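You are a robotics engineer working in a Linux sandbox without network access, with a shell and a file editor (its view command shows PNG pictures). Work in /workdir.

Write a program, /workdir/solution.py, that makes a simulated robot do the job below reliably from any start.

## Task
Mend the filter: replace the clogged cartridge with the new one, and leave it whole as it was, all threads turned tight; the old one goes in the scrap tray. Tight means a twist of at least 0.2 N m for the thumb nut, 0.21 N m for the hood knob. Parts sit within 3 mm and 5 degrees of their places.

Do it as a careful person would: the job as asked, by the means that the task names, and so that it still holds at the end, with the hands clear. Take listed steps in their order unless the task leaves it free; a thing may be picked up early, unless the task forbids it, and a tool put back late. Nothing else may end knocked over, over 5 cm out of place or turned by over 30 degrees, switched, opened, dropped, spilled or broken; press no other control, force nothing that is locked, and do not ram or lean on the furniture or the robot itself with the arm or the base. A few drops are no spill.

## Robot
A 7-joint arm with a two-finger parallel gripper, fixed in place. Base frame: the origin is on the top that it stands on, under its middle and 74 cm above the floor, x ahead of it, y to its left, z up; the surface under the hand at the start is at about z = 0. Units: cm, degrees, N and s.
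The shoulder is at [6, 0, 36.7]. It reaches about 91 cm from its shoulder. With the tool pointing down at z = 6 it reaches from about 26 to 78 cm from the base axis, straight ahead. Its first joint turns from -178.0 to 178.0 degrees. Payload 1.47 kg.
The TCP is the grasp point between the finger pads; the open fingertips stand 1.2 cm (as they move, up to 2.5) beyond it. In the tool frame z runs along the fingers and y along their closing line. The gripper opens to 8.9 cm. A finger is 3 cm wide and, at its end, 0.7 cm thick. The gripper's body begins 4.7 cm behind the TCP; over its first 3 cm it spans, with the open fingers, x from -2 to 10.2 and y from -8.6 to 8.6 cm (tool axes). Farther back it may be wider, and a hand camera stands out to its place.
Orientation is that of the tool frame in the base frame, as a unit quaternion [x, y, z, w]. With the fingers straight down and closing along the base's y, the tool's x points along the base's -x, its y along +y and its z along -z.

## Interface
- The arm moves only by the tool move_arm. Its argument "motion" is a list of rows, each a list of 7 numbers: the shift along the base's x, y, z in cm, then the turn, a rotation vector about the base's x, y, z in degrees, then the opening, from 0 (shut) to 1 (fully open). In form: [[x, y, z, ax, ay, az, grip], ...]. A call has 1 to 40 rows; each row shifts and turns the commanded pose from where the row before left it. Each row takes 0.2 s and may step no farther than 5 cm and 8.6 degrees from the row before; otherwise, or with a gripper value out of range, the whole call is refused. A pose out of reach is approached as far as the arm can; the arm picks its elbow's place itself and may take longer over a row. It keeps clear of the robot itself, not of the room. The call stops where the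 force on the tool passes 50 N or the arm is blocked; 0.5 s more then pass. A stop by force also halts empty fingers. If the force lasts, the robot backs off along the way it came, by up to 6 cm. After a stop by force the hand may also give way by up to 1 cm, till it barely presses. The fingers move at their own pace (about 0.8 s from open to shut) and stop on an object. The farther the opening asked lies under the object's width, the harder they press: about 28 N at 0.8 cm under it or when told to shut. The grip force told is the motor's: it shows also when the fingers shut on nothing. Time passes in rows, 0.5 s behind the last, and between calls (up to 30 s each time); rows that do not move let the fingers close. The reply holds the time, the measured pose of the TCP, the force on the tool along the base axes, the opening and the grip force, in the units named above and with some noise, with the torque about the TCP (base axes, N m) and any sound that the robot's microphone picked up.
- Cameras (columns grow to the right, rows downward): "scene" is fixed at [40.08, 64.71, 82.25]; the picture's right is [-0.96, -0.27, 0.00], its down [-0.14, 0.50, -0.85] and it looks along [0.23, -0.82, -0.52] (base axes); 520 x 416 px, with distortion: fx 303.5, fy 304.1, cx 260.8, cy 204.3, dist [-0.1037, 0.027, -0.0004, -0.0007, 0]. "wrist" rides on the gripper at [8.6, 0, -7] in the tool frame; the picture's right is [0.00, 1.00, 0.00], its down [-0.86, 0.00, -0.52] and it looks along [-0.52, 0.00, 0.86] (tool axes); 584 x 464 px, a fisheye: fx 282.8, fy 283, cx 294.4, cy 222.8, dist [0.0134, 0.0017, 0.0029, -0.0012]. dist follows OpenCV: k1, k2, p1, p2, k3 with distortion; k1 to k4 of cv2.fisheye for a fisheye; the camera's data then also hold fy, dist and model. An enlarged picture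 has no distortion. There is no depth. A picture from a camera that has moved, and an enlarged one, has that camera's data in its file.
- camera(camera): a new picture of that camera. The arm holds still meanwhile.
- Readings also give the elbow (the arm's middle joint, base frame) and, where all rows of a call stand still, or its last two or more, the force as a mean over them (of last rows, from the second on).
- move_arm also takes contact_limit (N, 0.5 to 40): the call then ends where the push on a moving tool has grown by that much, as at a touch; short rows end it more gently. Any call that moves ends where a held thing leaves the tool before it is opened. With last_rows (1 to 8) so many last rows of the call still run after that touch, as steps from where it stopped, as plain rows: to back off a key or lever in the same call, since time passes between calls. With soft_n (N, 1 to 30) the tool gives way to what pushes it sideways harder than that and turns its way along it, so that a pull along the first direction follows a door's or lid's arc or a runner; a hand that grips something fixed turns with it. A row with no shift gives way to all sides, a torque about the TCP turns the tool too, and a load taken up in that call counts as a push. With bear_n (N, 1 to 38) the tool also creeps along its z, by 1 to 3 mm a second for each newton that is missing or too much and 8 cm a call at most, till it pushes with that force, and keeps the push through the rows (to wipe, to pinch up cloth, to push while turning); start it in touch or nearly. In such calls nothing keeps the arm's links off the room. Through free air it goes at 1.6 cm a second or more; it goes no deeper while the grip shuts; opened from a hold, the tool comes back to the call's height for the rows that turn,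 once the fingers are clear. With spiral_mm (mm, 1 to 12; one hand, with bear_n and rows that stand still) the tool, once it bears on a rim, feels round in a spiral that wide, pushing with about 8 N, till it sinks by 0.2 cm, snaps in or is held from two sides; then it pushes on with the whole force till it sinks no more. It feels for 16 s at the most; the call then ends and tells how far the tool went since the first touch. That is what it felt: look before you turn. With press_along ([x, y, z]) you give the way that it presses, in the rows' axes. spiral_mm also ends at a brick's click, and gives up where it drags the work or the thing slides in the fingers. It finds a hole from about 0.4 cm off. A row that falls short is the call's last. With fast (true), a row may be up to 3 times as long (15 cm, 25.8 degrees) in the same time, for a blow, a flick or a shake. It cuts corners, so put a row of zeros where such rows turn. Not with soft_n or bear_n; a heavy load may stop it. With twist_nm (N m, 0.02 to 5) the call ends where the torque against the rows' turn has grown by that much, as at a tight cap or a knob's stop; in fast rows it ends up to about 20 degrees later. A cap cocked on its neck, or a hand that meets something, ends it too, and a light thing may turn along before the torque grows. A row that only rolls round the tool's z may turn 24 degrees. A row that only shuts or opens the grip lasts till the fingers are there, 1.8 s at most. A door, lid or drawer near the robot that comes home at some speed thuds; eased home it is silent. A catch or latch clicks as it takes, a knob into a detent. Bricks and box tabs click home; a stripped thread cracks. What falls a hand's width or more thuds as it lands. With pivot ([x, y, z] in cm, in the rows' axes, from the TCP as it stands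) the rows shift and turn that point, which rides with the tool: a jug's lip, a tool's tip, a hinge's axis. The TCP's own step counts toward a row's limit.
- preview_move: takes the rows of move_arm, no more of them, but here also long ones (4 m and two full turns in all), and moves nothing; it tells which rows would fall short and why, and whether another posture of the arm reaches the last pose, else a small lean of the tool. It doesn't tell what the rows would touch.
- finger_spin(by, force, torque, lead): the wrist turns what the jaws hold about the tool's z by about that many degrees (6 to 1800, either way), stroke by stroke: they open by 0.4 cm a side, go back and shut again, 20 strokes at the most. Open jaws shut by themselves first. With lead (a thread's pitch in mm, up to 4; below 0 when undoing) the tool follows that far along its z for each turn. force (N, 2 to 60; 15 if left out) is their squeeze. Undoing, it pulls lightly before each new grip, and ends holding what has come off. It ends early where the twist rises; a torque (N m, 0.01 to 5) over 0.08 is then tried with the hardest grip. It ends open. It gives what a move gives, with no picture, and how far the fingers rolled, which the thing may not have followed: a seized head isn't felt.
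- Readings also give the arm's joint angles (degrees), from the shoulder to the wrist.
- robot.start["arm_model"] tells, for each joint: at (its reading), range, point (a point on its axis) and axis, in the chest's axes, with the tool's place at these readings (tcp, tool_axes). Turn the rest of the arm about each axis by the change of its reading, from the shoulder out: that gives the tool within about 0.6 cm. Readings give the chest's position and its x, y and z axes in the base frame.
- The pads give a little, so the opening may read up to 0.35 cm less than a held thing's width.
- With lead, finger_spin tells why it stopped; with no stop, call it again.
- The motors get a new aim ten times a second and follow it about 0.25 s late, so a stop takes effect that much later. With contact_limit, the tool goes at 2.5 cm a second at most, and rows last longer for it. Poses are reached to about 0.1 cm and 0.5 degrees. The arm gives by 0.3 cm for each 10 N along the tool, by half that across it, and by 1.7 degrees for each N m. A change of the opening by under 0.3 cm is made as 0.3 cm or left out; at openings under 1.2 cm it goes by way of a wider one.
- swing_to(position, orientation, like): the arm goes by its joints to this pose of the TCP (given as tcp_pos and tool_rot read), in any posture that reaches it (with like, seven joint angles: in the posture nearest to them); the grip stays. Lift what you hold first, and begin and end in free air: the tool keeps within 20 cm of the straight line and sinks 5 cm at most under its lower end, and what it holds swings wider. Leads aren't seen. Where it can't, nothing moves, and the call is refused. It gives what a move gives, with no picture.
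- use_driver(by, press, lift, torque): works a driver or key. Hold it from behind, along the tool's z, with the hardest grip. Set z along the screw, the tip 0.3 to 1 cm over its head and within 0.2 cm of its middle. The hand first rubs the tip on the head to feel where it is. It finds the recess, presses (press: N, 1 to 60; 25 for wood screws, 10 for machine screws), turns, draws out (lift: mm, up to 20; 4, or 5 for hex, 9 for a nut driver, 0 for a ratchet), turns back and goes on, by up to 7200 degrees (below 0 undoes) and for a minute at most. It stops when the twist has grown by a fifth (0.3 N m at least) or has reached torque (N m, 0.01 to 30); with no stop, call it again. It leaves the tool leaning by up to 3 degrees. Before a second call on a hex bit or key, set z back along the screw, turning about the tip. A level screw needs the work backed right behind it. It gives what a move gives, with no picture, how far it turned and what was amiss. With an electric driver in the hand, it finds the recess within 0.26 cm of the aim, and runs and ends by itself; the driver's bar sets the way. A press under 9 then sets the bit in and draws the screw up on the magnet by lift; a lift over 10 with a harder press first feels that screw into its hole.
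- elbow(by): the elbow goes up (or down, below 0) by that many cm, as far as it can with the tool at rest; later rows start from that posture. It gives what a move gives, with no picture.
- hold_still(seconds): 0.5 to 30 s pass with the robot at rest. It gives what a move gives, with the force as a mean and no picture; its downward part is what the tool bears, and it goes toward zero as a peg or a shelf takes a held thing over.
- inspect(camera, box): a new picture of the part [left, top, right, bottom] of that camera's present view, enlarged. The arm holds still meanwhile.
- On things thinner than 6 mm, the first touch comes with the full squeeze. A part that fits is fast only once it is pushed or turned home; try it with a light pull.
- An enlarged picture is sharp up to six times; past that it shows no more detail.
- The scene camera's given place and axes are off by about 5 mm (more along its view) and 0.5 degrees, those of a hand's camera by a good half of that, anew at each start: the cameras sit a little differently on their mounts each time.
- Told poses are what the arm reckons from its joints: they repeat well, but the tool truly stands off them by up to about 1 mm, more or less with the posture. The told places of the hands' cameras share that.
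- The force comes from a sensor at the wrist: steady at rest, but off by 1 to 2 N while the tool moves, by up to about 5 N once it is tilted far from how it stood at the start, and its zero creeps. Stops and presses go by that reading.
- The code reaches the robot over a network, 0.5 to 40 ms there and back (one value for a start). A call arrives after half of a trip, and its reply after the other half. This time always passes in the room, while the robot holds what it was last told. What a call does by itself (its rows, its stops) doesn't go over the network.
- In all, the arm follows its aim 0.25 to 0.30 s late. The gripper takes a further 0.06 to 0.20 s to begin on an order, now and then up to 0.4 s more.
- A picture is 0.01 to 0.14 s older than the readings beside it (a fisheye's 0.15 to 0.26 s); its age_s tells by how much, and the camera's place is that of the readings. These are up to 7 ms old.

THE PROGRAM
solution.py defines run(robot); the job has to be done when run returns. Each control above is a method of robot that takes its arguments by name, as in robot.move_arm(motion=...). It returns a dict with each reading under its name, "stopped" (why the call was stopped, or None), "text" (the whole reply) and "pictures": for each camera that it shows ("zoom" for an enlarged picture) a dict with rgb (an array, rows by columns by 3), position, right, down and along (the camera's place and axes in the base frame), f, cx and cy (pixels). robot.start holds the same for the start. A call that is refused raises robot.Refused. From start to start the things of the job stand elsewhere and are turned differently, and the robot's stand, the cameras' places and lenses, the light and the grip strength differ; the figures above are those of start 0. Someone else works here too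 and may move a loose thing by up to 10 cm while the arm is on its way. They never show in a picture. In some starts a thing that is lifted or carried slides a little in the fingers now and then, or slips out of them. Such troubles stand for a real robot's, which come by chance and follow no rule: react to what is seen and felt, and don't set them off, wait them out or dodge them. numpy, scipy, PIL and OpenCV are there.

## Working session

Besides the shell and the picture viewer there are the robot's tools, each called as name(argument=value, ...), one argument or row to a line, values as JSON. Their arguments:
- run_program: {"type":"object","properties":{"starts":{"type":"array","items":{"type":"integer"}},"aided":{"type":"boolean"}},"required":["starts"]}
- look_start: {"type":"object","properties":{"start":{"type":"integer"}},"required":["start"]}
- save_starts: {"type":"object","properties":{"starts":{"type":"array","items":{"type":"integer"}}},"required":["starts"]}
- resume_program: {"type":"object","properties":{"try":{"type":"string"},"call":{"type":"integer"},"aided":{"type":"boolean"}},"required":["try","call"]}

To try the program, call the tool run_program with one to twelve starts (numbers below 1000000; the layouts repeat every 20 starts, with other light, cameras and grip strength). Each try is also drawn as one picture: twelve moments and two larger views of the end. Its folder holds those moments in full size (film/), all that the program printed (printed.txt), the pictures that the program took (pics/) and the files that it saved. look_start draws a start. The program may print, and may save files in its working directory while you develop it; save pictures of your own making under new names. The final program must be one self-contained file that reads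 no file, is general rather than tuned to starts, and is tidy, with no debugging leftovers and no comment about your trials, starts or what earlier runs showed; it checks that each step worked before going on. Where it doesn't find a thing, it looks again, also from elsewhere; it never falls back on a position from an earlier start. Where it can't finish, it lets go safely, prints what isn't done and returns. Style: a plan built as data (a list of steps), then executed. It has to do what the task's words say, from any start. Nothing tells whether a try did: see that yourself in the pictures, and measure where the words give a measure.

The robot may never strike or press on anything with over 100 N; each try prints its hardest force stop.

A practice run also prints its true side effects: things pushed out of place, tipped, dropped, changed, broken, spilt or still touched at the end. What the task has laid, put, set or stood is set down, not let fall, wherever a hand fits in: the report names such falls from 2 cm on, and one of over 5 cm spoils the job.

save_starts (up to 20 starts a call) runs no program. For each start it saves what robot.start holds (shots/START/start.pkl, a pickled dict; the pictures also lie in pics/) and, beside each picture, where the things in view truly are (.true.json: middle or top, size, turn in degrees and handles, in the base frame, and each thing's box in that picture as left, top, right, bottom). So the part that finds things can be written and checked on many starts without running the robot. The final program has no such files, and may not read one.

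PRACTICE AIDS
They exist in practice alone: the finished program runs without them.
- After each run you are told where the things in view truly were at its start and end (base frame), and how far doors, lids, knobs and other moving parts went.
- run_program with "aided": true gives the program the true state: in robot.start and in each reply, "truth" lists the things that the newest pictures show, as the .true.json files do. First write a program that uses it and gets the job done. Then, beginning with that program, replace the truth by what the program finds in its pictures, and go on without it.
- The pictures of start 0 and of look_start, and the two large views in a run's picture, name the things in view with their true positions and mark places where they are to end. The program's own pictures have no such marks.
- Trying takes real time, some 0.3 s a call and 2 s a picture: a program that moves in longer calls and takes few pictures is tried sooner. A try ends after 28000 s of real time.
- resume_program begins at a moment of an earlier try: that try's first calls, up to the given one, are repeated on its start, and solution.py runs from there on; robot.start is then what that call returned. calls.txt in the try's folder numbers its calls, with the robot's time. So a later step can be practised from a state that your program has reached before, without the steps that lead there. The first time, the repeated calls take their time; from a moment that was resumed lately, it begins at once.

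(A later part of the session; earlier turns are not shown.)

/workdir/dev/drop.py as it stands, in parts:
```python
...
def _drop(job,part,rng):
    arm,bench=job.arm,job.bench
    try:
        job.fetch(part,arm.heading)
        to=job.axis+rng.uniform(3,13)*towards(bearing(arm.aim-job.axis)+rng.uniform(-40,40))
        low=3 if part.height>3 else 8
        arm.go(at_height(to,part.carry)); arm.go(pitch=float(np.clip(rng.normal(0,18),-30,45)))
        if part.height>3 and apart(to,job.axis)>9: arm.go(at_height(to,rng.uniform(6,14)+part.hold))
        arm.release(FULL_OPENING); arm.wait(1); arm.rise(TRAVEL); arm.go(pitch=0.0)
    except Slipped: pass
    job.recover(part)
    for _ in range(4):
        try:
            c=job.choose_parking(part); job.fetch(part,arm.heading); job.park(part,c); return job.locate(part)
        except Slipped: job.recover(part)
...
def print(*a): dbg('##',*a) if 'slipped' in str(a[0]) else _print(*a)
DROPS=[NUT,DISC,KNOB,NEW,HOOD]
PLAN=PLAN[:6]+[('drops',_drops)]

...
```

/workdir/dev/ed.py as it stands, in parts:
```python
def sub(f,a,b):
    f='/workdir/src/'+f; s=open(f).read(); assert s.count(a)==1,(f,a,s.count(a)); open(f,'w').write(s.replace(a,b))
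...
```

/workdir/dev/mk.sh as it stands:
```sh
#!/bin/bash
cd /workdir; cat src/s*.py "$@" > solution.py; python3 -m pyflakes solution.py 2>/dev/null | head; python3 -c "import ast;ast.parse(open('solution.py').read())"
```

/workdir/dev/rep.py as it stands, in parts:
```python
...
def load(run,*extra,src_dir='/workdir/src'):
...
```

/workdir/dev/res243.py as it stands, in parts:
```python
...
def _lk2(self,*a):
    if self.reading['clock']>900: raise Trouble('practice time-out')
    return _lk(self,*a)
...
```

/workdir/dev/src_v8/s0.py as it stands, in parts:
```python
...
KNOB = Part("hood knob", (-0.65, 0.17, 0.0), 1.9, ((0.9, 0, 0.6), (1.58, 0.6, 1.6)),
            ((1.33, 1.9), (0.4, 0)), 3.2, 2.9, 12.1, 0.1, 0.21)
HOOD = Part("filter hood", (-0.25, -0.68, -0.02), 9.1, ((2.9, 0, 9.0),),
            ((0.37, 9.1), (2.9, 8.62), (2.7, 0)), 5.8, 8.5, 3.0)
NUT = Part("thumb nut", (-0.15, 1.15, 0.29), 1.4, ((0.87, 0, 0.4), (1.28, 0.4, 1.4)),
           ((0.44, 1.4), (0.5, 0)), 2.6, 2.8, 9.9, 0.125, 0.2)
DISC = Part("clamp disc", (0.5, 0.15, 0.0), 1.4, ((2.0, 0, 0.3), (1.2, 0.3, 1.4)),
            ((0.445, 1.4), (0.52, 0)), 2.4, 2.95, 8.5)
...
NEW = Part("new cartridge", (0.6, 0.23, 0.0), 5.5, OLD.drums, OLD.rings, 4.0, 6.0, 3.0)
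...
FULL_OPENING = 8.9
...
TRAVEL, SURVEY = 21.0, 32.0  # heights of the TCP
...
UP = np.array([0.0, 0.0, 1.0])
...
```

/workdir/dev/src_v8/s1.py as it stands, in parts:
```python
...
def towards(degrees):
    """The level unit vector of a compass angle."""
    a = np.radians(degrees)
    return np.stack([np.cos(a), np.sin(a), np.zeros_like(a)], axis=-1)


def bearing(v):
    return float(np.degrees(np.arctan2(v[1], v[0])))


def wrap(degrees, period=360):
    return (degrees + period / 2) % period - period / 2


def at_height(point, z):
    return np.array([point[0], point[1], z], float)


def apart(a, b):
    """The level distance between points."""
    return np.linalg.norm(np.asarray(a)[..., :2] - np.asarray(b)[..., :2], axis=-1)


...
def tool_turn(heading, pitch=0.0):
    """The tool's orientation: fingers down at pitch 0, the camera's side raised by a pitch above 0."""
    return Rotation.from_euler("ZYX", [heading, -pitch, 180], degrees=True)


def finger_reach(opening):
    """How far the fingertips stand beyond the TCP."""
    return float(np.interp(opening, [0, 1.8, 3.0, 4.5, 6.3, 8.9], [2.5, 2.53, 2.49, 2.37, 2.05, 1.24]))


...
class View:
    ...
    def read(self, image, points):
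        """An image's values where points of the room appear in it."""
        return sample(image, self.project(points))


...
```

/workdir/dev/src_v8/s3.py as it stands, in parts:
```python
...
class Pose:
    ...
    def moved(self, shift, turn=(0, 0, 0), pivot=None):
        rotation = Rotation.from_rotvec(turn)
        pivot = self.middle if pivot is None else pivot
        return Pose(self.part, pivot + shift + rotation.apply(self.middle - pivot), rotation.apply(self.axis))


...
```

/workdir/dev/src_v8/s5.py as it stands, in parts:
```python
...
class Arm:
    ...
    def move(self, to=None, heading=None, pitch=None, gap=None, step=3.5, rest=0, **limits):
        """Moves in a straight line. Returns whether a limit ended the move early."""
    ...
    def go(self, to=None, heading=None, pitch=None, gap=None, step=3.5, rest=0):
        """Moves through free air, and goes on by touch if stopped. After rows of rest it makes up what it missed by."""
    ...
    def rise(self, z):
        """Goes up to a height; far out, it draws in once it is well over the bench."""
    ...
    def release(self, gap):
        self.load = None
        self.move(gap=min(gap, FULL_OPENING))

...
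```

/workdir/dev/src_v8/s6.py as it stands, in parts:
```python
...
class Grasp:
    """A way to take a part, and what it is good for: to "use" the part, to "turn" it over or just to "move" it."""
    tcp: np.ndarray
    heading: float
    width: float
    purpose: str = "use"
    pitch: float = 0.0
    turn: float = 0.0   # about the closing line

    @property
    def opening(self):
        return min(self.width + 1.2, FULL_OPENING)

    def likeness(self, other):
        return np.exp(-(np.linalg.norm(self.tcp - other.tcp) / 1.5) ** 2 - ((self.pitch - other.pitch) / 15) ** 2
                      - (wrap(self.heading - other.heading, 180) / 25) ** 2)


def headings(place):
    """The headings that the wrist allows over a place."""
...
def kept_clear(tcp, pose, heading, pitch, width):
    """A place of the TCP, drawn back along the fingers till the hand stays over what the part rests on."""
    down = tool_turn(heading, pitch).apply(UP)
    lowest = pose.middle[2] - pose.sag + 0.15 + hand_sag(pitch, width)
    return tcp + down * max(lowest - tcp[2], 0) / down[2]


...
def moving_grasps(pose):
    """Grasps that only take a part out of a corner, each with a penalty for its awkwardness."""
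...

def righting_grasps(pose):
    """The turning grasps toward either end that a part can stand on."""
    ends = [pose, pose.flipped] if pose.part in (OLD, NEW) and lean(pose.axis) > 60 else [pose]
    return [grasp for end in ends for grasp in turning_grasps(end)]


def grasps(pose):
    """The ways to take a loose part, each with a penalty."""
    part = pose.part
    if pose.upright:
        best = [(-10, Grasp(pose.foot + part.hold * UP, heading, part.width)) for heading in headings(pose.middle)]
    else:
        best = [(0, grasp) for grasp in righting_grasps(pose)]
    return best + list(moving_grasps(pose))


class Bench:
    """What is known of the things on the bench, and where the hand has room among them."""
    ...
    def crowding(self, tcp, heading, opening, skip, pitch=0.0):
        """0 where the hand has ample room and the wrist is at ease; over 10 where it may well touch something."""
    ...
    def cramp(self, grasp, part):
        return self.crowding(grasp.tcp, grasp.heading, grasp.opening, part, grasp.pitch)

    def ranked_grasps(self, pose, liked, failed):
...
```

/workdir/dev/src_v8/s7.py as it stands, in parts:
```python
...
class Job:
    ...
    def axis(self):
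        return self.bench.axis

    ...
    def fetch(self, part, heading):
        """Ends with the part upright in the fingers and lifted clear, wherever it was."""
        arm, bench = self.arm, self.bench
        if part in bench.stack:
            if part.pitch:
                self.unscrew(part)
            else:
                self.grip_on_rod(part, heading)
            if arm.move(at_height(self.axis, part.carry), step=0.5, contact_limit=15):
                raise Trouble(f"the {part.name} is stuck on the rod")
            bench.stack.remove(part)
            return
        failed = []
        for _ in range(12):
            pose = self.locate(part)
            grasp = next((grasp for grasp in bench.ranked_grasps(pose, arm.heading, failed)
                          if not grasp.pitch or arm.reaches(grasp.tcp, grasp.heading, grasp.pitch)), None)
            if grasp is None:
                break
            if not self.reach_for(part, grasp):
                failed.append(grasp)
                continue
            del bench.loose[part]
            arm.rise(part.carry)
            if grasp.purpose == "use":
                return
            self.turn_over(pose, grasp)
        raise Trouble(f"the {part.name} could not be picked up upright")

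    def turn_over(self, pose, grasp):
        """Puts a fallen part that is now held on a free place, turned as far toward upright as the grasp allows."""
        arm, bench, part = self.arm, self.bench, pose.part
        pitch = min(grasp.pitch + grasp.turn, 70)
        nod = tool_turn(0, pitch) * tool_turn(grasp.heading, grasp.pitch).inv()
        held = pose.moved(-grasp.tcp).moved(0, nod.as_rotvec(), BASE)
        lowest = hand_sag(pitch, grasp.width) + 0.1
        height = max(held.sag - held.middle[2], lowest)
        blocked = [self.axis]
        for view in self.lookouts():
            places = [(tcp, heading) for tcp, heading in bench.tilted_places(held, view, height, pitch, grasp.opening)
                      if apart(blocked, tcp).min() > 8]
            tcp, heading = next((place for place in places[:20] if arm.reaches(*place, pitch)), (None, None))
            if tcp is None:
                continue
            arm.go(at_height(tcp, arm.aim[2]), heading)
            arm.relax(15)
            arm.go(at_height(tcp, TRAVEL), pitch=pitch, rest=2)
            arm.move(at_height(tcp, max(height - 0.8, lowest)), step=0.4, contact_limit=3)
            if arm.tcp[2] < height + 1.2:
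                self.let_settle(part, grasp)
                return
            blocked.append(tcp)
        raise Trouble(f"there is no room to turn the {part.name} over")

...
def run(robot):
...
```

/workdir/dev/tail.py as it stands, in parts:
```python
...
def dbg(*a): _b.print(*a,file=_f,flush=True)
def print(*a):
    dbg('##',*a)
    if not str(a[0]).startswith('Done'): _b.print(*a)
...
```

```bash
cd /workdir && python3 - <<'E'
exec(open('dev/ed.py').read())
sub('s6.py','''    """A way to take a part, and what it is good for: to "use" the part, to "turn" it over or just to "move" it."""
''','''    """A way to take a part, and what it is good for: to "use" the part, "turn" it over, "move" it or "pull" it out."""
''')
sub('s6.py','''    turn: float = 0.0   # about the closing line
''','''    turn: float = 0.0   # about the closing line
    pull: float = 0.0   # along the heading
''')
sub('s6.py','''        return min(self.width + 1.2, FULL_OPENING)

''','''        return min(self.width + 1.2, FULL_OPENING)

    @property
    def path(self):
        """The places of the TCP while it is down at the part."""
        return [self.tcp + way * towards(self.heading) for way in np.linspace(0, self.pull, 3 if self.pull else 1)]

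''')
sub('s6.py','''def righting_grasps(pose):
''','''def pulling_grasps(pose):
    """Grasps at either end of a long part on its side, to pull it from under what hangs over the rest."""
    part, azimuth = pose.part, bearing(pose.middle)
    if part.height < 5 or abs(pose.axis[2]) > 0.3:
        return
    for end, ahead, pitch in product((pose, pose.flipped), (1, -1), (0.0, 35.0)):
        heading, width = azimuth + wrap(bearing(ahead * end.axis) - azimuth), 2 * part.radius
        down = tool_turn(heading, pitch).apply(UP)
        tcp = kept_clear(end.top - 1.2 * end.axis - (finger_reach(width) - 1) * down, pose, heading, pitch, width)
        if abs(heading - azimuth) <= 150:
            yield 20 + pitch / 5, Grasp(tcp, heading, width, "pull", pitch, pull=0.7 * ahead * part.height)


def righting_grasps(pose):
''')
sub('s6.py','''    return best + list(moving_grasps(pose))
''','''    return [*best, *moving_grasps(pose), *pulling_grasps(pose)]
''')
sub('s6.py','''        return self.crowding(grasp.tcp, grasp.heading, grasp.opening, part, grasp.pitch)
''','''        return max(self.crowding(tcp, grasp.heading, grasp.opening, part, grasp.pitch) for tcp in grasp.path)
''')
sub('s7.py','''            del bench.loose[part]
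            arm.rise(part.carry)
''','''            if grasp.purpose == "pull":
                self.pull_out(pose, grasp)
                continue
            del bench.loose[part]
            arm.rise(part.carry)
''')
sub('s7.py','''    def turn_over(self, pose, grasp):
''','''    def pull_out(self, pose, grasp):
        """Draws a fallen part along the bench by the end that is held, and lets it go there."""
        arm = self.arm
        arm.move(grasp.path[-1] + 0.1 * UP, step=0.5, contact_limit=6)
        self.bench.loose[pose.part] = pose.moved(arm.tcp - grasp.tcp)
        arm.release(grasp.opening)
        arm.rise(TRAVEL)
        arm.go(pitch=0.0)

    def turn_over(self, pose, grasp):
''')
E
cat > /tmp/r2.py <<'E'
import sys; sys.path.insert(0,'/workdir/dev'); from rep import *
M,rob=load('/workdir/runs/065_start243','/workdir/dev/res243.py')
class Stop(BaseException): pass
def hook(self,pose,liked,failed):
    ways=sorted([(pen+self.cramp(g,pose.part),pen,i,g) for i,(pen,g) in enumerate(M.grasps(pose))])
    for k,(c,pen,_,g) in enumerate(ways):
        if k<4 or g.purpose!='move': print(round(c),round(pen),np.round(g.tcp,1),round(g.heading),g.pitch,g.purpose,g.pull)
    raise Stop
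M.Bench.ranked_grasps=hook
try: M.run(rob)
except Stop: pass
E
python3 /tmp/r2.py; sed -i 's/>900: raise/>1500: raise/' dev/res243.py; dev/mk.sh dev/tail.py dev/res243.py
```

```text
The filter hood slipped out of the fingers; looking for it.
Done: load
37 27 [ 47.  -35.5   4. ] -122 35.0 pull -6.369999999999999
43 20 [ 46.7 -36.1   4.2] 58 0.0 pull 6.369999999999999
50 28 [ 45.9 -37.2   4.5] -121 35.0 move 0.0
50 22 [ 45.4 -38.    4.5] -121 35.0 move 0.0
56 20 [ 46.7 -36.1   4.2] -122 0.0 pull -6.369999999999999
175 27 [ 46.3 -36.6   4. ] 58 35.0 pull 6.369999999999999
195 0 [ 44.4 -39.6   4. ] -122 -19.851510862005313 turn 0.0
502 27 [ 43.4 -41.2   4. ] -122 35.0 pull 6.369999999999999
657 20 [ 43.1 -41.7   4.2] 58 0.0 pull -6.369999999999999
893 20 [ 43.1 -41.7   4.2] -122 0.0 pull 6.369999999999999
1400 27 [ 42.7 -42.3   4. ] 58 35.0 pull -6.369999999999999
```

resume_program(
  try="runs/063_start243",
  call=160,
  aided=true,
)

```text
start 243: the program ran to its end; ended at 1060 s after 400 calls; force stops 0; side effects: none; picture: runs/066_start243/film.png
truly, at the start (base frame, cm): new cartridge middle [46.7, -7.8, 2.8], turned -89.0 degrees; filter hood middle [41.0, -17.0, 7.6], turned 180.0 degrees; hood knob middle [41.0, -17.0, 13.1], turned 180.0 degrees; scrap top [24.5, -15.5, 0.4], turned 180.0 degrees; scrap tray middle [24.5, -15.5, 1.5], turned 180.0 degrees; leaflet middle [16.2, -34.6, 13.3], turned 179.0 degrees
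truly, at the end (base frame, cm): new cartridge middle [46.7, -7.8, 2.8], turned -89.0 degrees; clamp disc middle [41.0, -17.0, 9.2], turned 180.0 degrees; filter hood middle [57.8, -10.7, 4.6], turned 164.0 degrees; thumb nut middle [41.0, -17.0, 10.6], turned 180.0 degrees; hood knob middle [51.3, -18.8, 1.0], turned -43.0 degrees; clogged cartridge middle [41.0, -17.0, 5.8], turned 180.0 degrees; scrap top [24.5, -15.5, 0.4], turned 180.0 degrees
The filter hood slipped out of the fingers; looking for it.
The filter hood slipped out of the fingers; looking for it.
```

```bash
cd /workdir && cat > dev/show.sh <<'E'
#!/bin/bash
grep -v -E '^\s*\. [0-9]+ (t[0-9]+ .* [0-9.]+ $|inspect|camera)' $1/dbg.txt | grep -v -E 'hover|close_view|has_colour|right_way|fit_vents|seen_anyhow|< locate' | cut -c1-190
E
chmod +x dev/show.sh; dev/show.sh runs/066_start243 | sed -n '18,120p'
```

```text
            . 50 t339 [50.48, -29.82, 13.4] h58 p0.2 F [-0.1, 0.0, -0.3] Tz -0.01 o 8.84 0.1 contact_limit=6 
            . 51 t339 [50.49, -29.8, 12.87] h58 p0.2 F [-0.1, -0.1, -0.4] Tz 0.0 o 8.84 0.1 contact_limit=6 
    < search r hood@[ 47.31 -34.97   2.86] lean 91/-122
## Done: load
> choose_parking filter hood
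  = parking ([ 47.67 -28.61   0.  ], -20.97)
< choose_parking ([ 47.67 -28.61   0.  ], -20.97)
> fetch filter hood -20.97
  > locate filter hood
      = recognise (r hood@[ 42.84 -42.45   2.91] lean 90/60, 0.24)
      = recognise (r hood@[ 42.71 -42.3    2.83] lean 90/58, 0.31)
      = recognise (r hood@[ 42.63 -42.32   3.1 ] lean 91/57, 0.27)
    > search filter hood [ 44.93 -38.84   2.79]
      = colour_spots ([ 45.43 -38.84   2.9 ], [ 46.43 -32.84   2.9 ])
        = recognise (r hood@[ 47.34 -35.01   2.9 ] lean 89/-122, 0.68)
    < search r hood@[ 47.34 -35.01   2.9 ] lean 89/-122
      = recognise (r hood@[ 42.71 -42.32   2.86] lean 90/58, 0.35)
      = recognise (r hood@[ 42.67 -42.33   2.93] lean 90/58, 0.38)
          . 138 t519 [50.9, -29.52, 12.79] h57 p0.1 F [0.3, -0.5, -0.6] Tz -0.01 o 8.84 0.0 contact_limit=6 
  . 149 preview_move every row is in reach
  > reach_for filter hood grasp [ 47.3 -35.1   3.9] h-122 w5.8 p35 turn0
    . 154 t546 [47.25, -35.08, 3.83] h-123 p34.9 F [0.5, -0.3, -0.1] Tz -0.09 o 6.95 0.0 contact_limit=5 
  < reach_for True
  > pull_out r hood@[ 47.54 -34.65   2.97] lean 90/-122 grasp [ 47.3 -35.1   3.9] h-122 w5.8 p35 turn0
    . 156 t551 [50.6, -29.77, 3.94] h-123 p34.8 F [0.5, -0.4, -0.3] Tz -0.09 o 5.81 16.3 contact_limit=6 
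  > locate filter hood
          . 161 t563 [48.4, -33.15, 14.56] h35 p0.1 F [0.2, 0.0, -0.1] Tz -0.01 o 7.77 0.0 contact_limit=6 
           TRUTH filter hood [48.2, -33.7, 2.9] yaw -32.0 tilt 90
          . 169 t573 [48.48, -33.12, 14.52] h105 p-0.0 F [0.3, -0.2, -0.3] Tz -0.01 o 7.77 0.0 contact_limit=6 
      = recognise (r hood@[ 50.56 -29.65   2.95] lean 90/-122, 0.75)
  > reach_for filter hood grasp [ 48.2 -33.5   3.7] h55 w6.3 p0 turn0
    . 181 t612 [48.22, -33.49, 8.03] h55 p0.0 F [0.2, 0.0, -0.3] Tz -0.01 o 7.44 0.0 contact_limit=5 stopped in row 29: the force on the tool changed b
  < reach_for False
  > locate filter hood
          . 185 t618 [48.14, -33.48, 14.53] h35 p-0.1 F [0.1, -0.2, -0.4] Tz -0.01 o 7.77 0.1 contact_limit=6 
          . 194 t629 [48.08, -33.53, 14.47] h105 p-0.2 F [0.2, -0.1, -0.1] Tz 0.0 o 7.77 0.1 contact_limit=6 
      = recognise (r hood@[ 50.49 -29.59   2.99] lean 90/-122, 0.69)
  . 205 preview_move every row is in reach
  > reach_for filter hood grasp [ 48.3 -33.1   3.6] h-125 w6.3 p35 turn0
    . 210 t670 [48.29, -33.1, 3.52] h-125 p35.1 F [0.8, -0.3, -0.1] Tz -0.12 o 7.44 0.1 contact_limit=5 
  < reach_for True
  . 213 t674 [48.24, -33.1, 18.29] h-125 p35.2 F [0.7, -0.1, -0.5] Tz -0.11 o 5.43 0.1 stopped in row 5: the held thing left the tool; th
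> recover filter hood
## The filter hood slipped out of the fingers; looking for it.
  > find_again filter hood
    > search filter hood [ 48.25 -33.1   18.32]
         TRUTH filter hood [48.3, -35.1, 2.9] yaw -34.0 tilt 90
      = colour_spots ([ 48.75 -35.6    3.9 ], [ 52.25 -30.6    2.9 ], [ 43.75 -39.1    2.9 ])
        = recognise (r hood@[ 50.73 -31.13   3.12] lean 91/-123, 0.65)
            . 239 t737 [54.15, -26.08, 12.93] h57 p-0.1 F [0.4, -0.1, -0.1] Tz -0.02 o 8.84 0.0 contact_limit=6 
    < search r hood@[ 50.73 -31.13   3.12] lean 91/-123
> choose_parking filter hood
  = parking ([ 57.84 -10.76   0.  ], -20.54)
< choose_parking ([ 57.84 -10.76   0.  ], -20.54)
> fetch filter hood -20.54
  > locate filter hood
          . 256 t767 [48.13, -34.86, 14.44] h74 p-0.1 F [0.3, -0.4, -0.2] Tz -0.01 o 7.77 0.1 contact_limit=6 
          . 263 t781 [48.23, -34.96, 16.47] h-146 p-0.2 F [0.4, -0.1, -0.1] Tz -0.01 o 7.77 0.0 contact_limit=6 
      = recognise (r hood@[ 50.77 -31.14   2.94] lean 91/-123, 0.60)
          . 271 t814 [53.93, -26.08, 12.8] h57 p-0.1 F [0.3, -0.1, 0.1] Tz -0.02 o 8.84 0.0 contact_limit=6 
  > reach_for filter hood grasp [ 50.1 -32.1   4.1] h57 w5.8 p0 turn0
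    . 285 t842 [50.13, -32.22, 3.96] h57 p0.0 F [0.6, -0.4, -0.1] Tz -0.01 o 6.95 0.1 contact_limit=5 
  < reach_for True
  > pull_out r hood@[ 50.77 -31.14   2.94] lean 91/-123 grasp [ 50.1 -32.1   4.1] h57 w5.8 p0 turn0
    . 287 t848 [53.63, -26.82, 4.06] h57 p-0.0 F [0.4, -0.2, -0.2] Tz -0.01 o 5.76 17.0 contact_limit=6 
  > locate filter hood
          . 292 t856 [51.78, -29.68, 14.36] h21 p-0.0 F [0.3, -0.2, -0.1] Tz -0.01 o 7.83 0.1 contact_limit=6 
           TRUTH filter hood [51.8, -29.7, 2.9] yaw -33.0 tilt 90
          . 300 t866 [51.84, -29.59, 14.4] h-50 p0.0 F [0.2, -0.3, 0.0] Tz -0.02 o 7.81 0.1 contact_limit=6 
      = recognise (r hood@[ 54.26 -25.76   3.08] lean 91/-123, 0.67)
          . 308 t888 [57.49, -20.85, 12.99] h57 p-0.0 F [0.1, -0.3, 0.0] Tz -0.01 o 8.89 0.0 contact_limit=6 
  . 321 preview_move every row is in reach
  > reach_for filter hood grasp [ 51.3 -30.3   4. ] h-123 w5.8 p-21 turn91
    . 327 t918 [51.32, -30.29, 3.89] h-123 p-20.8 F [0.0, -0.3, 0.1] Tz 0.03 o 7.0 0.0 contact_limit=5 
  < reach_for True
  > turn_over r hood@[ 54.26 -25.76   3.08] lean 91/-123 grasp [ 51.3 -30.3   4. ] h-123 w5.8 p-21 turn91
       TRUTH filter hood [41.2, -16.5, 28.7] yaw -89.0 tilt 69
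    . 335 preview_move every row is in reach
    . 339 t941 [52.45, -30.75, 5.42] h-91 p69.8 F [0.3, 0.0, -0.2] Tz -0.08 o 5.76 16.9 contact_limit=3 
    . 340 t942 [52.44, -30.77, 5.4] h-91 p69.9 F [0.5, -0.4, -0.4] Tz -0.1 o 5.76 16.5 contact_limit=3 stopped in row 2: the force on the tool changed by
    > let_settle filter hood grasp [ 51.3 -30.3   4. ] h-123 w5.8 p-21 turn91
  > locate filter hood
    > seen_standing filter hood [ 52.43 -32.18   4.55]
          . 347 t956 [52.36, -32.2, 16.04] h-11 p0.2 F [0.2, -0.2, -0.1] Tz -0.01 o 7.72 0.0 contact_limit=6 
           TRUTH filter hood [49.0, -35.5, 4.6] yaw -81.0 tilt 0
          . 357 t966 [52.42, -32.19, 16.08] h58 p0.1 F [0.3, 0.0, 0.2] Tz -0.01 o 7.72 0.0 contact_limit=6 
      = recognise (r hood@[ 48.94 -35.38   0.06] lean 0/-9, 0.86)
          . 370 t1004 [48.99, -35.39, 15.91] h74 p-0.1 F [0.5, -0.3, 0.1] Tz -0.01 o 7.72 0.1 contact_limit=6 
      = recognise (r hood@[ 48.89 -35.38  -0.01] lean 0/-4, 0.86)
  > reach_for filter hood grasp [ 48.9 -35.4   8.6] h94 w5.8 p0 turn0
    . 383 t1030 [48.89, -35.38, 16.03] h94 p-0.1 F [0.1, 0.0, 0.0] Tz -0.01 o 7.0 0.0 contact_limit=6 
    . 385 t1035 [48.93, -35.34, 8.56] h94 p-0.0 F [0.3, -0.2, 0.0] Tz -0.01 o 7.0 0.0 contact_limit=5 
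  < reach_for True
> park filter hood ([ 57.84 -10.76   0.  ], -20.54)
  > set_down filter hood [ 57.84 -10.76   0.  ] -20.54
    . 389 t1048 [57.92, -10.77, 10.16] h-20 p-0.2 F [0.1, -0.2, -1.4] Tz -0.01 o 5.81 16.8 contact_limit=6 
    . 390 t1050 [57.99, -10.72, 8.56] h-20 p-0.2 F [0.6, -0.4, -0.2] Tz -0.01 o 5.81 16.5 contact_limit=3 stopped in row 8: the force on the tool changed by
  < set_down True
> locate filter hood
  > seen_standing filter hood [ 57.84 -10.76   4.55]
         TRUTH filter hood [57.8, -10.7, 4.6] yaw 164.0 tilt 0
  < seen_standing r hood@[ 57.78 -10.59   0.  ] lean 0/0
## Done: take off the hood
```

```bash
cd /workdir && python3 - <<'E'
s=open('dev/drop.py').read()
s=s.replace("to=job.axis+rng.uniform(3,13)*towards(bearing(arm.aim-job.axis)+rng.uniform(-40,40))","b=bearing(job.axis-bench.tray[0])+5; to=job.axis+rng.uniform(4.5,8)*towards(b)+rng.uniform(9,15)*towards(b-90)")
s=s.replace("arm.go(at_height(to,part.carry)); arm.go(pitch=float(np.clip(rng.normal(0,18),-30,45)))","arm.go(at_height(to,max(part.carry,26)),bearing(to)+rng.uniform(-90,90)); arm.go(pitch=float(rng.uniform(12,30)*rng.choice([-1,1])))")
s=s.replace("        if part.height>3 and apart(to,job.axis)>9: arm.go(at_height(to,rng.uniform(6,14)+part.hold))\n","")
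s=s.replace("DROPS=[NUT,DISC,KNOB,NEW,HOOD]\nPLAN=PLAN[:6]","DROPS=[HOOD,NEW,HOOD]\nPLAN=PLAN[:4]").replace('+900','+1100')
open('dev/drop2.py','w').write(s)
E
cat dev/drop2.py | head -20; dev/mk.sh dev/tail.py dev/drop2.py
```

```text
# ======== dev: deliberate drops to practise the recovery
def _drop(job,part,rng):
    arm,bench=job.arm,job.bench
    try:
        job.fetch(part,arm.heading)
        b=bearing(job.axis-bench.tray[0])+5; to=job.axis+rng.uniform(4.5,8)*towards(b)+rng.uniform(9,15)*towards(b-90)
        low=3 if part.height>3 else 8
        arm.go(at_height(to,max(part.carry,26)),bearing(to)+rng.uniform(-90,90)); arm.go(pitch=float(rng.uniform(12,30)*rng.choice([-1,1])))
        arm.release(FULL_OPENING); arm.wait(1); arm.rise(TRAVEL); arm.go(pitch=0.0)
    except Slipped: pass
    job.recover(part)
    for _ in range(4):
        try:
            c=job.choose_parking(part); job.fetch(part,arm.heading); job.park(part,c); return job.locate(part)
        except Slipped: job.recover(part)
def _drops(job):
    rng=np.random.default_rng(int(abs(job.axis[0]*1e4))%100000)
    for part in DROPS:
        t0=_T0[0]=job.arm.reading['clock']; dbg('@@ drop',part.name)
```

run_program(
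  starts=[300,301,302,303,304,305,306,307,308,309,310,311],
  aided=true,
)

```text
start 300: the program ran to its end; ended at 528 s after 326 calls; force stops 0; side effects: mf hood on the floor; picture: runs/067_start300/film.png
truly, at the start (base frame, cm): new cartridge middle [56.0, -16.3, 2.8], turned 97.0 degrees; filter hood middle [46.0, -12.0, 7.6], turned 180.0 degrees; hood knob middle [46.0, -12.0, 13.1], turned 180.0 degrees; scrap top [29.5, -10.5, 0.4], turned 180.0 degrees; leaflet middle [20.7, -29.2, 13.3], turned -177.0 degrees; scrap tray middle [29.5, -10.5, 1.5], turned 180.0 degrees
truly, at the end (base frame, cm): new cartridge middle [56.5, -12.0, 2.8], turned 171.0 degrees; clamp disc middle [46.0, -12.0, 9.2], turned 180.0 degrees; thumb nut middle [46.0, -12.0, 10.6], turned 180.0 degrees; hood knob middle [44.1, -1.7, 1.0], turned -25.0 degrees; clogged cartridge middle [46.0, -12.0, 5.8], turned 180.0 degrees; scrap top [29.5, -10.5, 0.4], turned 180.0 degrees; scrap tray middle [29.5, -10.5, 1.5], turned 180.0 degrees
FAILED filter hood the filter hood was not found
Stopped: Part(name='filter hood', tone=(-0.25, -0.68, -0.02), height=9.1, drums=((2.9, 0, 9.0),), rings=((0.37, 9.1), (2.9, 8.62), (2.7, 0)), width=5.8, hold=8.5, seat=3.0, pitch=0.0, tight=0.0). Not done: drops.

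start 301: the program ran to its end; ended at 825 s after 453 calls; force stops 0; side effects: mf scrap was pushed out of place; picture: runs/067_start301/film.png
truly, at the start (base frame, cm): new cartridge middle [54.3, 10.9, 2.8], turned 86.0 degrees; filter hood middle [56.0, -7.0, 7.6], turned -180.0 degrees; hood knob middle [56.0, -7.0, 13.1], turned -180.0 degrees; scrap top [39.5, -5.5, 0.4], turned -180.0 degrees; leaflet middle [19.8, -25.3, 13.3], turned 171.0 degrees; scrap tray middle [39.5, -5.5, 1.5], turned -180.0 degrees
truly, at the end (base frame, cm): new cartridge middle [62.7, 1.0, 2.8], turned -123.0 degrees; clamp disc middle [56.0, -7.0, 9.2], turned 180.0 degrees; filter hood middle [79.1, -22.7, 2.9], turned 176.0 degrees; thumb nut middle [56.0, -7.0, 10.6], turned 180.0 degrees; hood knob middle [66.6, -7.1, 1.0], turned -33.0 degrees; clogged cartridge middle [56.0, -7.0, 5.8], turned -180.0 degrees; scrap top [59.0, -18.2, 2.0], turned -87.0 degrees; scrap tray middle [59.4, -18.2, 3.1], turned -87.0 degrees
FAILED filter hood the filter hood could not be picked up upright
FAILED filter hood the filter hood could not be picked up upright

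start 302: the program ran to its end; ended at 880 s after 504 calls; force stops 0; side effects: none; picture: runs/067_start302/film.png
truly, at the start (base frame, cm): new cartridge middle [38.6, 13.4, 2.8], turned 55.0 degrees; filter hood middle [41.0, 3.0, 7.6], turned 180.0 degrees; hood knob middle [41.0, 3.0, 13.1], turned 180.0 degrees; scrap top [24.5, 4.5, 0.4], turned 180.0 degrees; leaflet middle [25.1, -27.1, 13.3], turned 163.0 degrees; scrap tray middle [24.5, 4.5, 1.5], turned 180.0 degrees
truly, at the end (base frame, cm): new cartridge middle [39.1, 13.2, 2.8], turned -74.0 degrees; clamp disc middle [41.0, 3.0, 9.2], turned 180.0 degrees; filter hood middle [49.3, 17.2, 4.6], turned -166.0 degrees; thumb nut middle [41.0, 3.0, 10.6], turned 180.0 degrees; hood knob middle [50.9, 6.6, 1.0], turned -33.0 degrees; clogged cartridge middle [41.0, 3.0, 5.8], turned 180.0 degrees; scrap top [24.5, 4.5, 0.4], turned 180.0 degrees; scrap tray middle [24.5, 4.5, 1.5], turned 180.0 degrees

start 303: the program ran to its end; ended at 812 s after 464 calls; force stops 0; side effects: none; picture: runs/067_start303/film.png
truly, at the start (base frame, cm): new cartridge middle [46.7, -7.8, 2.8], turned -89.0 degrees; filter hood middle [41.0, -17.0, 7.6], turned 180.0 degrees; hood knob middle [41.0, -17.0, 13.1], turned 180.0 degrees; scrap top [24.5, -15.5, 0.4], turned 180.0 degrees
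truly, at the end (base frame, cm): new cartridge middle [44.8, -7.3, 2.8], turned 132.0 degrees; clamp disc middle [41.0, -17.0, 9.2], turned 180.0 degrees; filter hood middle [96.2, -10.9, 2.9], turned -162.0 degrees; thumb nut middle [41.0, -17.0, 10.6], turned 180.0 degrees; hood knob middle [47.9, -12.9, 1.0], turned -9.0 degrees; clogged cartridge middle [41.0, -17.0, 5.8], turned 180.0 degrees; scrap top [24.5, -15.5, 0.4], turned 180.0 degrees
FAILED filter hood the filter hood was not found

start 304: the program ran to its end; ended at 730 s after 411 calls; force stops 0; side effects: mf hood on the floor; picture: runs/067_start304/film.png
truly, at the start (base frame, cm): new cartridge middle [37.4, -43.1, 2.8], turned -167.0 degrees; filter hood middle [43.1, -33.2, 7.6], turned -45.0 degrees; hood knob middle [43.1, -33.2, 13.1], turned -45.0 degrees; scrap top [53.7, -46.0, 0.4], turned -45.0 degrees
truly, at the end (base frame, cm): new cartridge middle [36.5, -41.1, 2.8], turned -104.0 degrees; clamp disc middle [43.1, -33.2, 9.2], turned -45.0 degrees; thumb nut middle [43.1, -33.2, 10.6], turned -45.0 degrees; hood knob middle [35.6, -23.8, 1.0], turned 92.0 degrees; clogged cartridge middle [43.1, -33.2, 5.8], turned -45.0 degrees; scrap top [53.7, -46.0, 0.4], turned -45.0 degrees; scrap tray middle [53.7, -46.0, 1.5], turned -45.0 degrees
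FAILED filter hood the filter hood was not found
Stopped: Part(name='filter hood', tone=(-0.25, -0.68, -0.02), height=9.1, drums=((2.9, 0, 9.0),), rings=((0.37, 9.1), (2.9, 8.62), (2.7, 0)), width=5.8, hold=8.5, seat=3.0, pitch=0.0, tight=0.0). Not done: drops.

start 305: the program ran to its end; ended at 1784 s after 991 calls; force stops 0; side effects: mf hood was dropped, not set down; picture: runs/067_start305/film.png
truly, at the start (base frame, cm): new cartridge middle [60.2, -17.0, 2.8], turned 104.0 degrees; filter hood middle [46.0, -12.0, 7.6], turned -180.0 degrees; hood knob middle [46.0, -12.0, 13.1], turned -180.0 degrees; scrap top [29.5, -10.5, 0.4], turned -180.0 degrees; leaflet middle [18.1, -43.9, 13.3], turned 163.0 degrees; scrap tray middle [29.5, -10.5, 1.5], turned -180.0 degrees
truly, at the end (base frame, cm): new cartridge middle [41.7, -35.5, 2.0], turned 106.0 degrees; clamp disc middle [46.0, -12.0, 9.2], turned 180.0 degrees; filter hood middle [55.2, -6.8, 4.6], turned -29.0 degrees; thumb nut middle [46.0, -12.0, 10.6], turned 180.0 degrees; hood knob middle [44.2, -1.6, 1.0], turned -27.0 degrees; clogged cartridge middle [46.0, -12.0, 5.8], turned -180.0 degrees; scrap top [29.3, -10.4, 0.4], turned 180.0 degrees; scrap tray middle [29.3, -10.4, 1.5], turned 180.0 degrees
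FAILED new cartridge the new cartridge could not be picked up upright

start 306: the program ran to its end; ended at 1509 s after 811 calls; force stops 0; side effects: mf hood on the floor; picture: runs/067_start306/film.png
truly, at the start (base frame, cm): new cartridge middle [64.0, -16.3, 2.8], turned -172.0 degrees; filter hood middle [46.0, -17.0, 7.6], turned 180.0 degrees; hood knob middle [46.0, -17.0, 13.1], turned 180.0 degrees; scrap top [29.5, -15.5, 0.4], turned 180.0 degrees; leaflet middle [26.7, -48.2, 13.3], turned 169.0 degrees; scrap tray middle [29.5, -15.5, 1.5], turned 180.0 degrees
truly, at the end (base frame, cm): new cartridge middle [53.9, -10.3, 2.8], turned -35.0 degrees; clamp disc middle [46.0, -17.0, 9.2], turned 180.0 degrees; thumb nut middle [46.0, -17.0, 10.6], turned 180.0 degrees; hood knob middle [44.1, -6.7, 1.0], turned -27.0 degrees; clogged cartridge middle [46.0, -17.0, 5.8], turned 180.0 degrees; scrap top [29.5, -15.5, 0.4], turned 180.0 degrees; scrap tray middle [29.5, -15.5, 1.5], turned 180.0 degrees; leaflet middle [26.7, -48.2, 13.3], turned 169.0 degrees
FAILED filter hood the filter hood was not found

start 307: the program ran to its end; ended at 522 s after 307 calls; force stops 0; side effects: mf hood on the floor; picture: runs/067_start307/film.png
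truly, at the start (base frame, cm): new cartridge middle [52.0, 7.3, 2.8], turned -42.0 degrees; filter hood middle [51.0, -12.0, 7.6], turned -180.0 degrees; hood knob middle [51.0, -12.0, 13.1], turned -180.0 degrees; scrap top [34.5, -10.5, 0.4], turned -180.0 degrees; scrap tray middle [34.5, -10.5, 1.5], turned -180.0 degrees
truly, at the end (base frame, cm): new cartridge middle [60.8, -15.7, 2.8], turned -25.0 degrees; clamp disc middle [51.0, -12.0, 9.2], turned 180.0 degrees; thumb nut middle [51.0, -12.0, 10.6], turned 180.0 degrees; hood knob middle [47.2, -2.1, 1.0], turned -94.0 degrees; clogged cartridge middle [51.0, -12.0, 5.8], turned -180.0 degrees; scrap top [34.5, -10.5, 0.4], turned -180.0 degrees; scrap tray middle [34.5, -10.5, 1.5], turned -180.0 degrees
FAILED filter hood the filter hood was not found
Stopped: Part(name='filter hood', tone=(-0.25, -0.68, -0.02), height=9.1, drums=((2.9, 0, 9.0),), rings=((0.37, 9.1), (2.9, 8.62), (2.7, 0)), width=5.8, hold=8.5, seat=3.0, pitch=0.0, tight=0.0). Not done: drops.

start 308: the program ran to its end; ended at 649 s after 383 calls; force stops 0; side effects: mf hood on the floor; picture: runs/067_start308/film.png
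truly, at the start (base frame, cm): new cartridge middle [41.9, 5.5, 2.8], turned -76.0 degrees; filter hood middle [51.0, -7.0, 7.6], turned 180.0 degrees; hood knob middle [51.0, -7.0, 13.1], turned 180.0 degrees; scrap top [34.5, -5.5, 0.4], turned 180.0 degrees; leaflet middle [25.1, -31.9, 13.3], turned -174.0 degrees; scrap tray middle [34.5, -5.5, 1.5], turned 180.0 degrees
truly, at the end (base frame, cm): new cartridge middle [57.7, 1.0, 2.8], turned -8.0 degrees; clamp disc middle [51.0, -7.0, 9.2], turned 180.0 degrees; thumb nut middle [51.0, -7.0, 10.6], turned 180.0 degrees; hood knob middle [61.6, -7.1, 1.0], turned 147.0 degrees; clogged cartridge middle [51.0, -7.0, 5.8], turned 180.0 degrees; scrap top [34.5, -5.5, 0.4], turned 180.0 degrees; scrap tray middle [34.5, -5.5, 1.5], turned 180.0 degrees
FAILED filter hood the filter hood was not found
Stopped: Part(name='filter hood', tone=(-0.25, -0.68, -0.02), height=9.1, drums=((2.9, 0, 9.0),), rings=((0.37, 9.1), (2.9, 8.62), (2.7, 0)), width=5.8, hold=8.5, seat=3.0, pitch=0.0, tight=0.0). Not done: drops.

start 309: the program ran to its end; ended at 948 s after 537 calls; force stops 0; side effects: none; picture: runs/067_start309/film.png
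truly, at the start (base frame, cm): new cartridge middle [55.8, -9.0, 2.8], turned 162.0 degrees; filter hood middle [46.0, -12.0, 7.6], turned 180.0 degrees; hood knob middle [46.0, -12.0, 13.1], turned 180.0 degrees; scrap top [29.5, -10.5, 0.4], turned 180.0 degrees; leaflet middle [13.6, -35.4, 13.3], turned 160.0 degrees; scrap tray middle [29.5, -10.5, 1.5], turned 180.0 degrees
truly, at the end (base frame, cm):

start 310: the program ran to its end; ended at 1362 s after 758 calls; force stops 0; side effects: none; picture: runs/067_start310/film.png
truly, at the start (base frame, cm): new cartridge middle [59.3, -21.5, 2.8], turned 29.0 degrees; filter hood middle [46.0, -17.0, 7.6], turned 180.0 degrees; hood knob middle [46.0, -17.0, 13.1], turned 180.0 degrees; scrap top [29.5, -15.5, 0.4], turned 180.0 degrees; leaflet middle [22.2, -46.0, 13.3], turned -165.0 degrees; scrap tray middle [29.5, -15.5, 1.5], turned 180.0 degrees
truly, at the end (base frame, cm): new cartridge middle [106.5, 0.6, 2.0], turned 33.0 degrees; clamp disc middle [46.0, -17.0, 9.2], turned 180.0 degrees; filter hood middle [56.5, -17.0, 4.6], turned 28.0 degrees; thumb nut middle [46.0, -17.0, 10.6], turned 180.0 degrees; hood knob middle [49.7, -7.2, 1.0], turned -43.0 degrees; clogged cartridge middle [46.0, -17.0, 5.8], turned 180.0 degrees; scrap top [29.5, -15.5, 0.4], turned 180.0 degrees; scrap tray middle [29.5, -15.5, 1.5], turned 180.0 degrees
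FAILED new cartridge the new cartridge was not found

start 311: the program ran to its end; ended at 1611 s after 801 calls; force stops 0; side effects: none; picture: runs/067_start311/film.png
truly, at the start (base frame, cm): new cartridge middle [63.8, -21.0, 2.8], turned -167.0 degrees; filter hood middle [46.0, -17.0, 7.6], turned 180.0 degrees; hood knob middle [46.0, -17.0, 13.1], turned 180.0 degrees; scrap top [29.5, -15.5, 0.4], turned 180.0 degrees; leaflet middle [14.8, -39.4, 13.3], turned 168.0 degrees; scrap tray middle [29.5, -15.5, 1.5], turned 180.0 degrees
truly, at the end (base frame, cm): new cartridge middle [52.8, -25.1, 2.8], turned 170.0 degrees; clamp disc middle [46.0, -17.0, 9.2], turned 180.0 degrees; filter hood middle [54.2, -41.5, 2.9], turned -177.0 degrees; thumb nut middle [46.0, -17.0, 10.6], turned 180.0 degrees; hood knob middle [49.6, -7.2, 1.0], turned -38.0 degrees; clogged cartridge middle [46.0, -17.0, 5.8], turned 180.0 degrees; scrap top [29.5, -15.5, 0.4], turned 180.0 degrees; scrap tray middle [29.5, -15.5, 1.5], turned 180.0 degrees
FAILED filter hood practice time-out
Stopped: Part(name='filter hood', tone=(-0.25, -0.68, -0.02), height=9.1, drums=((2.9, 0, 9.0),), rings=((0.37, 9.1), (2.9, 8.62), (2.7, 0)), width=5.8, hold=8.5, seat=3.0, pitch=0.0, tight=0.0). Not done: drops.
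```

```bash
cd /workdir && dev/show.sh runs/067_start301 | sed -n '/@@ drop/,$p' | grep -v 'contact_limit=6 $' | head -90
```

```text
@@ drop filter hood
> fetch filter hood -6.91
  > locate filter hood
    > seen_standing filter hood [61.98  3.32  4.55]
           TRUTH clamp disc [56.0, -7.0, 9.2] yaw 180.0 tilt 0
    < seen_standing r hood@[61.98  3.3   0.  ] lean 0/0
  > reach_for filter hood grasp [62.   3.3  8.5] h-7 w5.8 p0 turn0
    . 165 t240 [62.06, 3.29, 8.32] h-7 p-0.1 F [-0.2, -0.1, 0.5] Tz 0.01 o 6.94 0.3 contact_limit=5 
  < reach_for True
. 170 t247 [62.87, -16.54, 25.87] h23 p-12.3 F [0.0, -1.1, 0.7] Tz -0.02 o 8.83 0.0  heard: thud
> recover filter hood
## The filter hood slipped out of the fingers; looking for it.
  > find_again filter hood
    > search filter hood [ 62.91 -16.47  25.91]
         TRUTH filter hood [40.7, -13.3, 2.9] yaw 88.0 tilt 90
         TRUTH scrap tray [39.5, -5.3, 1.5] yaw 179.0 tilt 0
      = colour_spots ([ 43.41 -13.47   2.9 ], [ 36.91 -13.47   2.9 ], [ 78.91 -40.97   2.9 ])
        = recognise (r hood@[ 36.37 -13.2    3.06] lean 91/-2, 0.65)
        = recognise (r hood@[ 36.28 -13.37   3.17] lean 91/-1, 0.60)
    < search r hood@[ 36.28 -13.37   3.17] lean 91/-1
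> choose_parking filter hood
  = parking ([61.27  2.05  0.  ], -8.08)
< choose_parking ([61.27  2.05  0.  ], -8.08)
> fetch filter hood -0.68
  > locate filter hood
      = recognise (r hood@[ 36.34 -13.43   3.24] lean 90/0, 0.59)
  . 237 preview_move every row is in reach
  > reach_for filter hood grasp [ 41.7 -13.3   4.4] h-168 w7.5 p35 turn0
    . 244 t405 [41.71, -13.28, 4.26] h-168 p35.0 F [0.2, -2.7, 1.1] Tz -0.22 o 8.83 0.0 contact_limit=5 
  < reach_for True
  > turn_over r hood@[ 36.34 -13.43   3.24] lean 90/0 grasp [ 41.7 -13.3   4.4] h-168 w7.5 p35 turn0
       TRUTH filter hood [56.2, -7.6, 27.8] yaw 169.0 tilt 55
       TRUTH scrap tray [48.5, -5.7, 26.4] yaw -98.0 tilt 35
    . 253 preview_move every row is in reach
    . 257 t433 [63.53, -20.01, 6.03] h-97 p35.0 F [0.3, -0.7, 2.3] Tz 0.12 o 5.89 0.8 contact_limit=3 stopped in row 39: the force on the tool changed b
> recover filter hood
## The filter hood slipped out of the fingers; looking for it.
  > find_again filter hood
    > search filter hood [ 63.48 -20.06   6.05]
         TRUTH filter hood [79.1, -22.7, 2.9] yaw 176.0 tilt 90
         TRUTH scrap tray [59.0, -18.2, 3.2] yaw -87.0 tilt 21
      = colour_spots ([ 78.48 -22.56   2.9 ], [ 79.48 -39.06   2.9 ], [ 77.48 -16.56   5.9 ])
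        = recognise (r hood@[ 79.53 -18.18   3.13] lean 90/-95, 0.61)
    < search r hood@[ 78.76 -27.25   3.06] lean 90/85
> choose_parking filter hood
  = parking ([61.27  2.05  0.  ], -8.08)
< choose_parking ([61.27  2.05  0.  ], -8.08)
> fetch filter hood 82.84
  > locate filter hood
           TRUTH safety goggles [112.0, -46.0, 3.7] yaw -168.0 tilt 1
      = recognise (r hood@[ 78.72 -27.25   2.99] lean 91/85, 0.58)
## FAILED filter hood the filter hood could not be picked up upright
@@ FAILED filter hood the filter hood could not be picked up upright
> withdraw
@@ drop new cartridge
> fetch new cartridge 84.57
  > locate new cartridge
    > seen_standing new cartridge [54.32 10.77  2.66]
      = fit_shifted (tridge@[54.35 10.87  0.  ] lean 0/0, 0.89, 153)
    < seen_standing tridge@[54.35 10.87  0.  ] lean 0/0
  > reach_for new cartridge grasp [54.4 10.9  6. ] h61 w4.0 p0 turn0
    . 338 t603 [54.33, 10.96, 5.88] h61 p-0.3 F [-0.3, -0.4, 0.6] Tz 0.01 o 5.18 0.0 contact_limit=5 
  < reach_for True
. 343 t611 [63.39, -21.18, 25.89] h29 p-19.0 F [-0.6, -1.6, 1.2] Tz -0.05 o 8.9 0.1  heard: thud
> recover new cartridge
## The new cartridge slipped out of the fingers; looking for it.
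  > find_again new cartridge
    > search new cartridge [ 63.43 -21.2   26.07]
         TRUTH new cartridge [49.2, -36.2, 2.0] yaw 175.0 tilt 90
         TRUTH scrap tray [59.4, -18.2, 3.1] yaw -87.0 tilt 19
      = colour_spots ([ 49.43 -36.2    3.  ], [ 38.93 -20.7    2.  ], [ 40.43 -30.7    4.  ])
        = recognise (tridge@[ 48.84 -39.     1.87] lean 90/82, 0.65)
    < search tridge@[ 48.84 -39.     1.87] lean 90/82
> choose_parking new cartridge
  = parking ([62.77  1.    0.  ], -9.08)
< choose_parking ([62.77  1.    0.  ], -9.08)
> fetch new cartridge -56.22
  > locate new cartridge
      = recognise (tridge@[ 48.81 -39.03   1.75] lean 90/82, 0.59)
  . 383 preview_move would fall short: row 2 (row 2: the arm is stretched; short by 0.1 cm and 3.0 degrees; ano
  . 384 preview_move every row is in reach
  > reach_for new cartridge grasp [ 49.1 -37.2   2.7] h-98 w4.0 p-20 turn90
    . 391 t694 [49.08, -37.21, 2.78] h-98 p-19.8 F [0.3, -0.1, -0.2] Tz 0.02 o 5.18 0.0 contact_limit=5 
  < reach_for True
  > turn_over tridge@[ 48.81 -39.03   1.75] lean 90/82 grasp [ 49.1 -37.2   2.7] h-98 w4.0 p-20 turn90
       TRUTH new cartridge [56.1, -6.4, 28.8] yaw 175.0 tilt 70
    . 399 preview_move every row is in reach
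    . 402 t718 [65.27, 0.65, 5.34] h-80 p70.1 F [-2.8, -1.6, 2.2] Tz 0.45 o 3.97 17.8 contact_limit=3 
    . 403 t720 [65.29, 0.68, 3.73] h-80 p70.1 F [-3.1, -1.7, 2.6] Tz 0.51 o 3.97 17.3 contact_limit=3 stopped in row 6: the force on the tool changed by
    > let_settle new cartridge grasp [ 49.1 -37.2   2.7] h-98 w4.0 p-20 turn90
```

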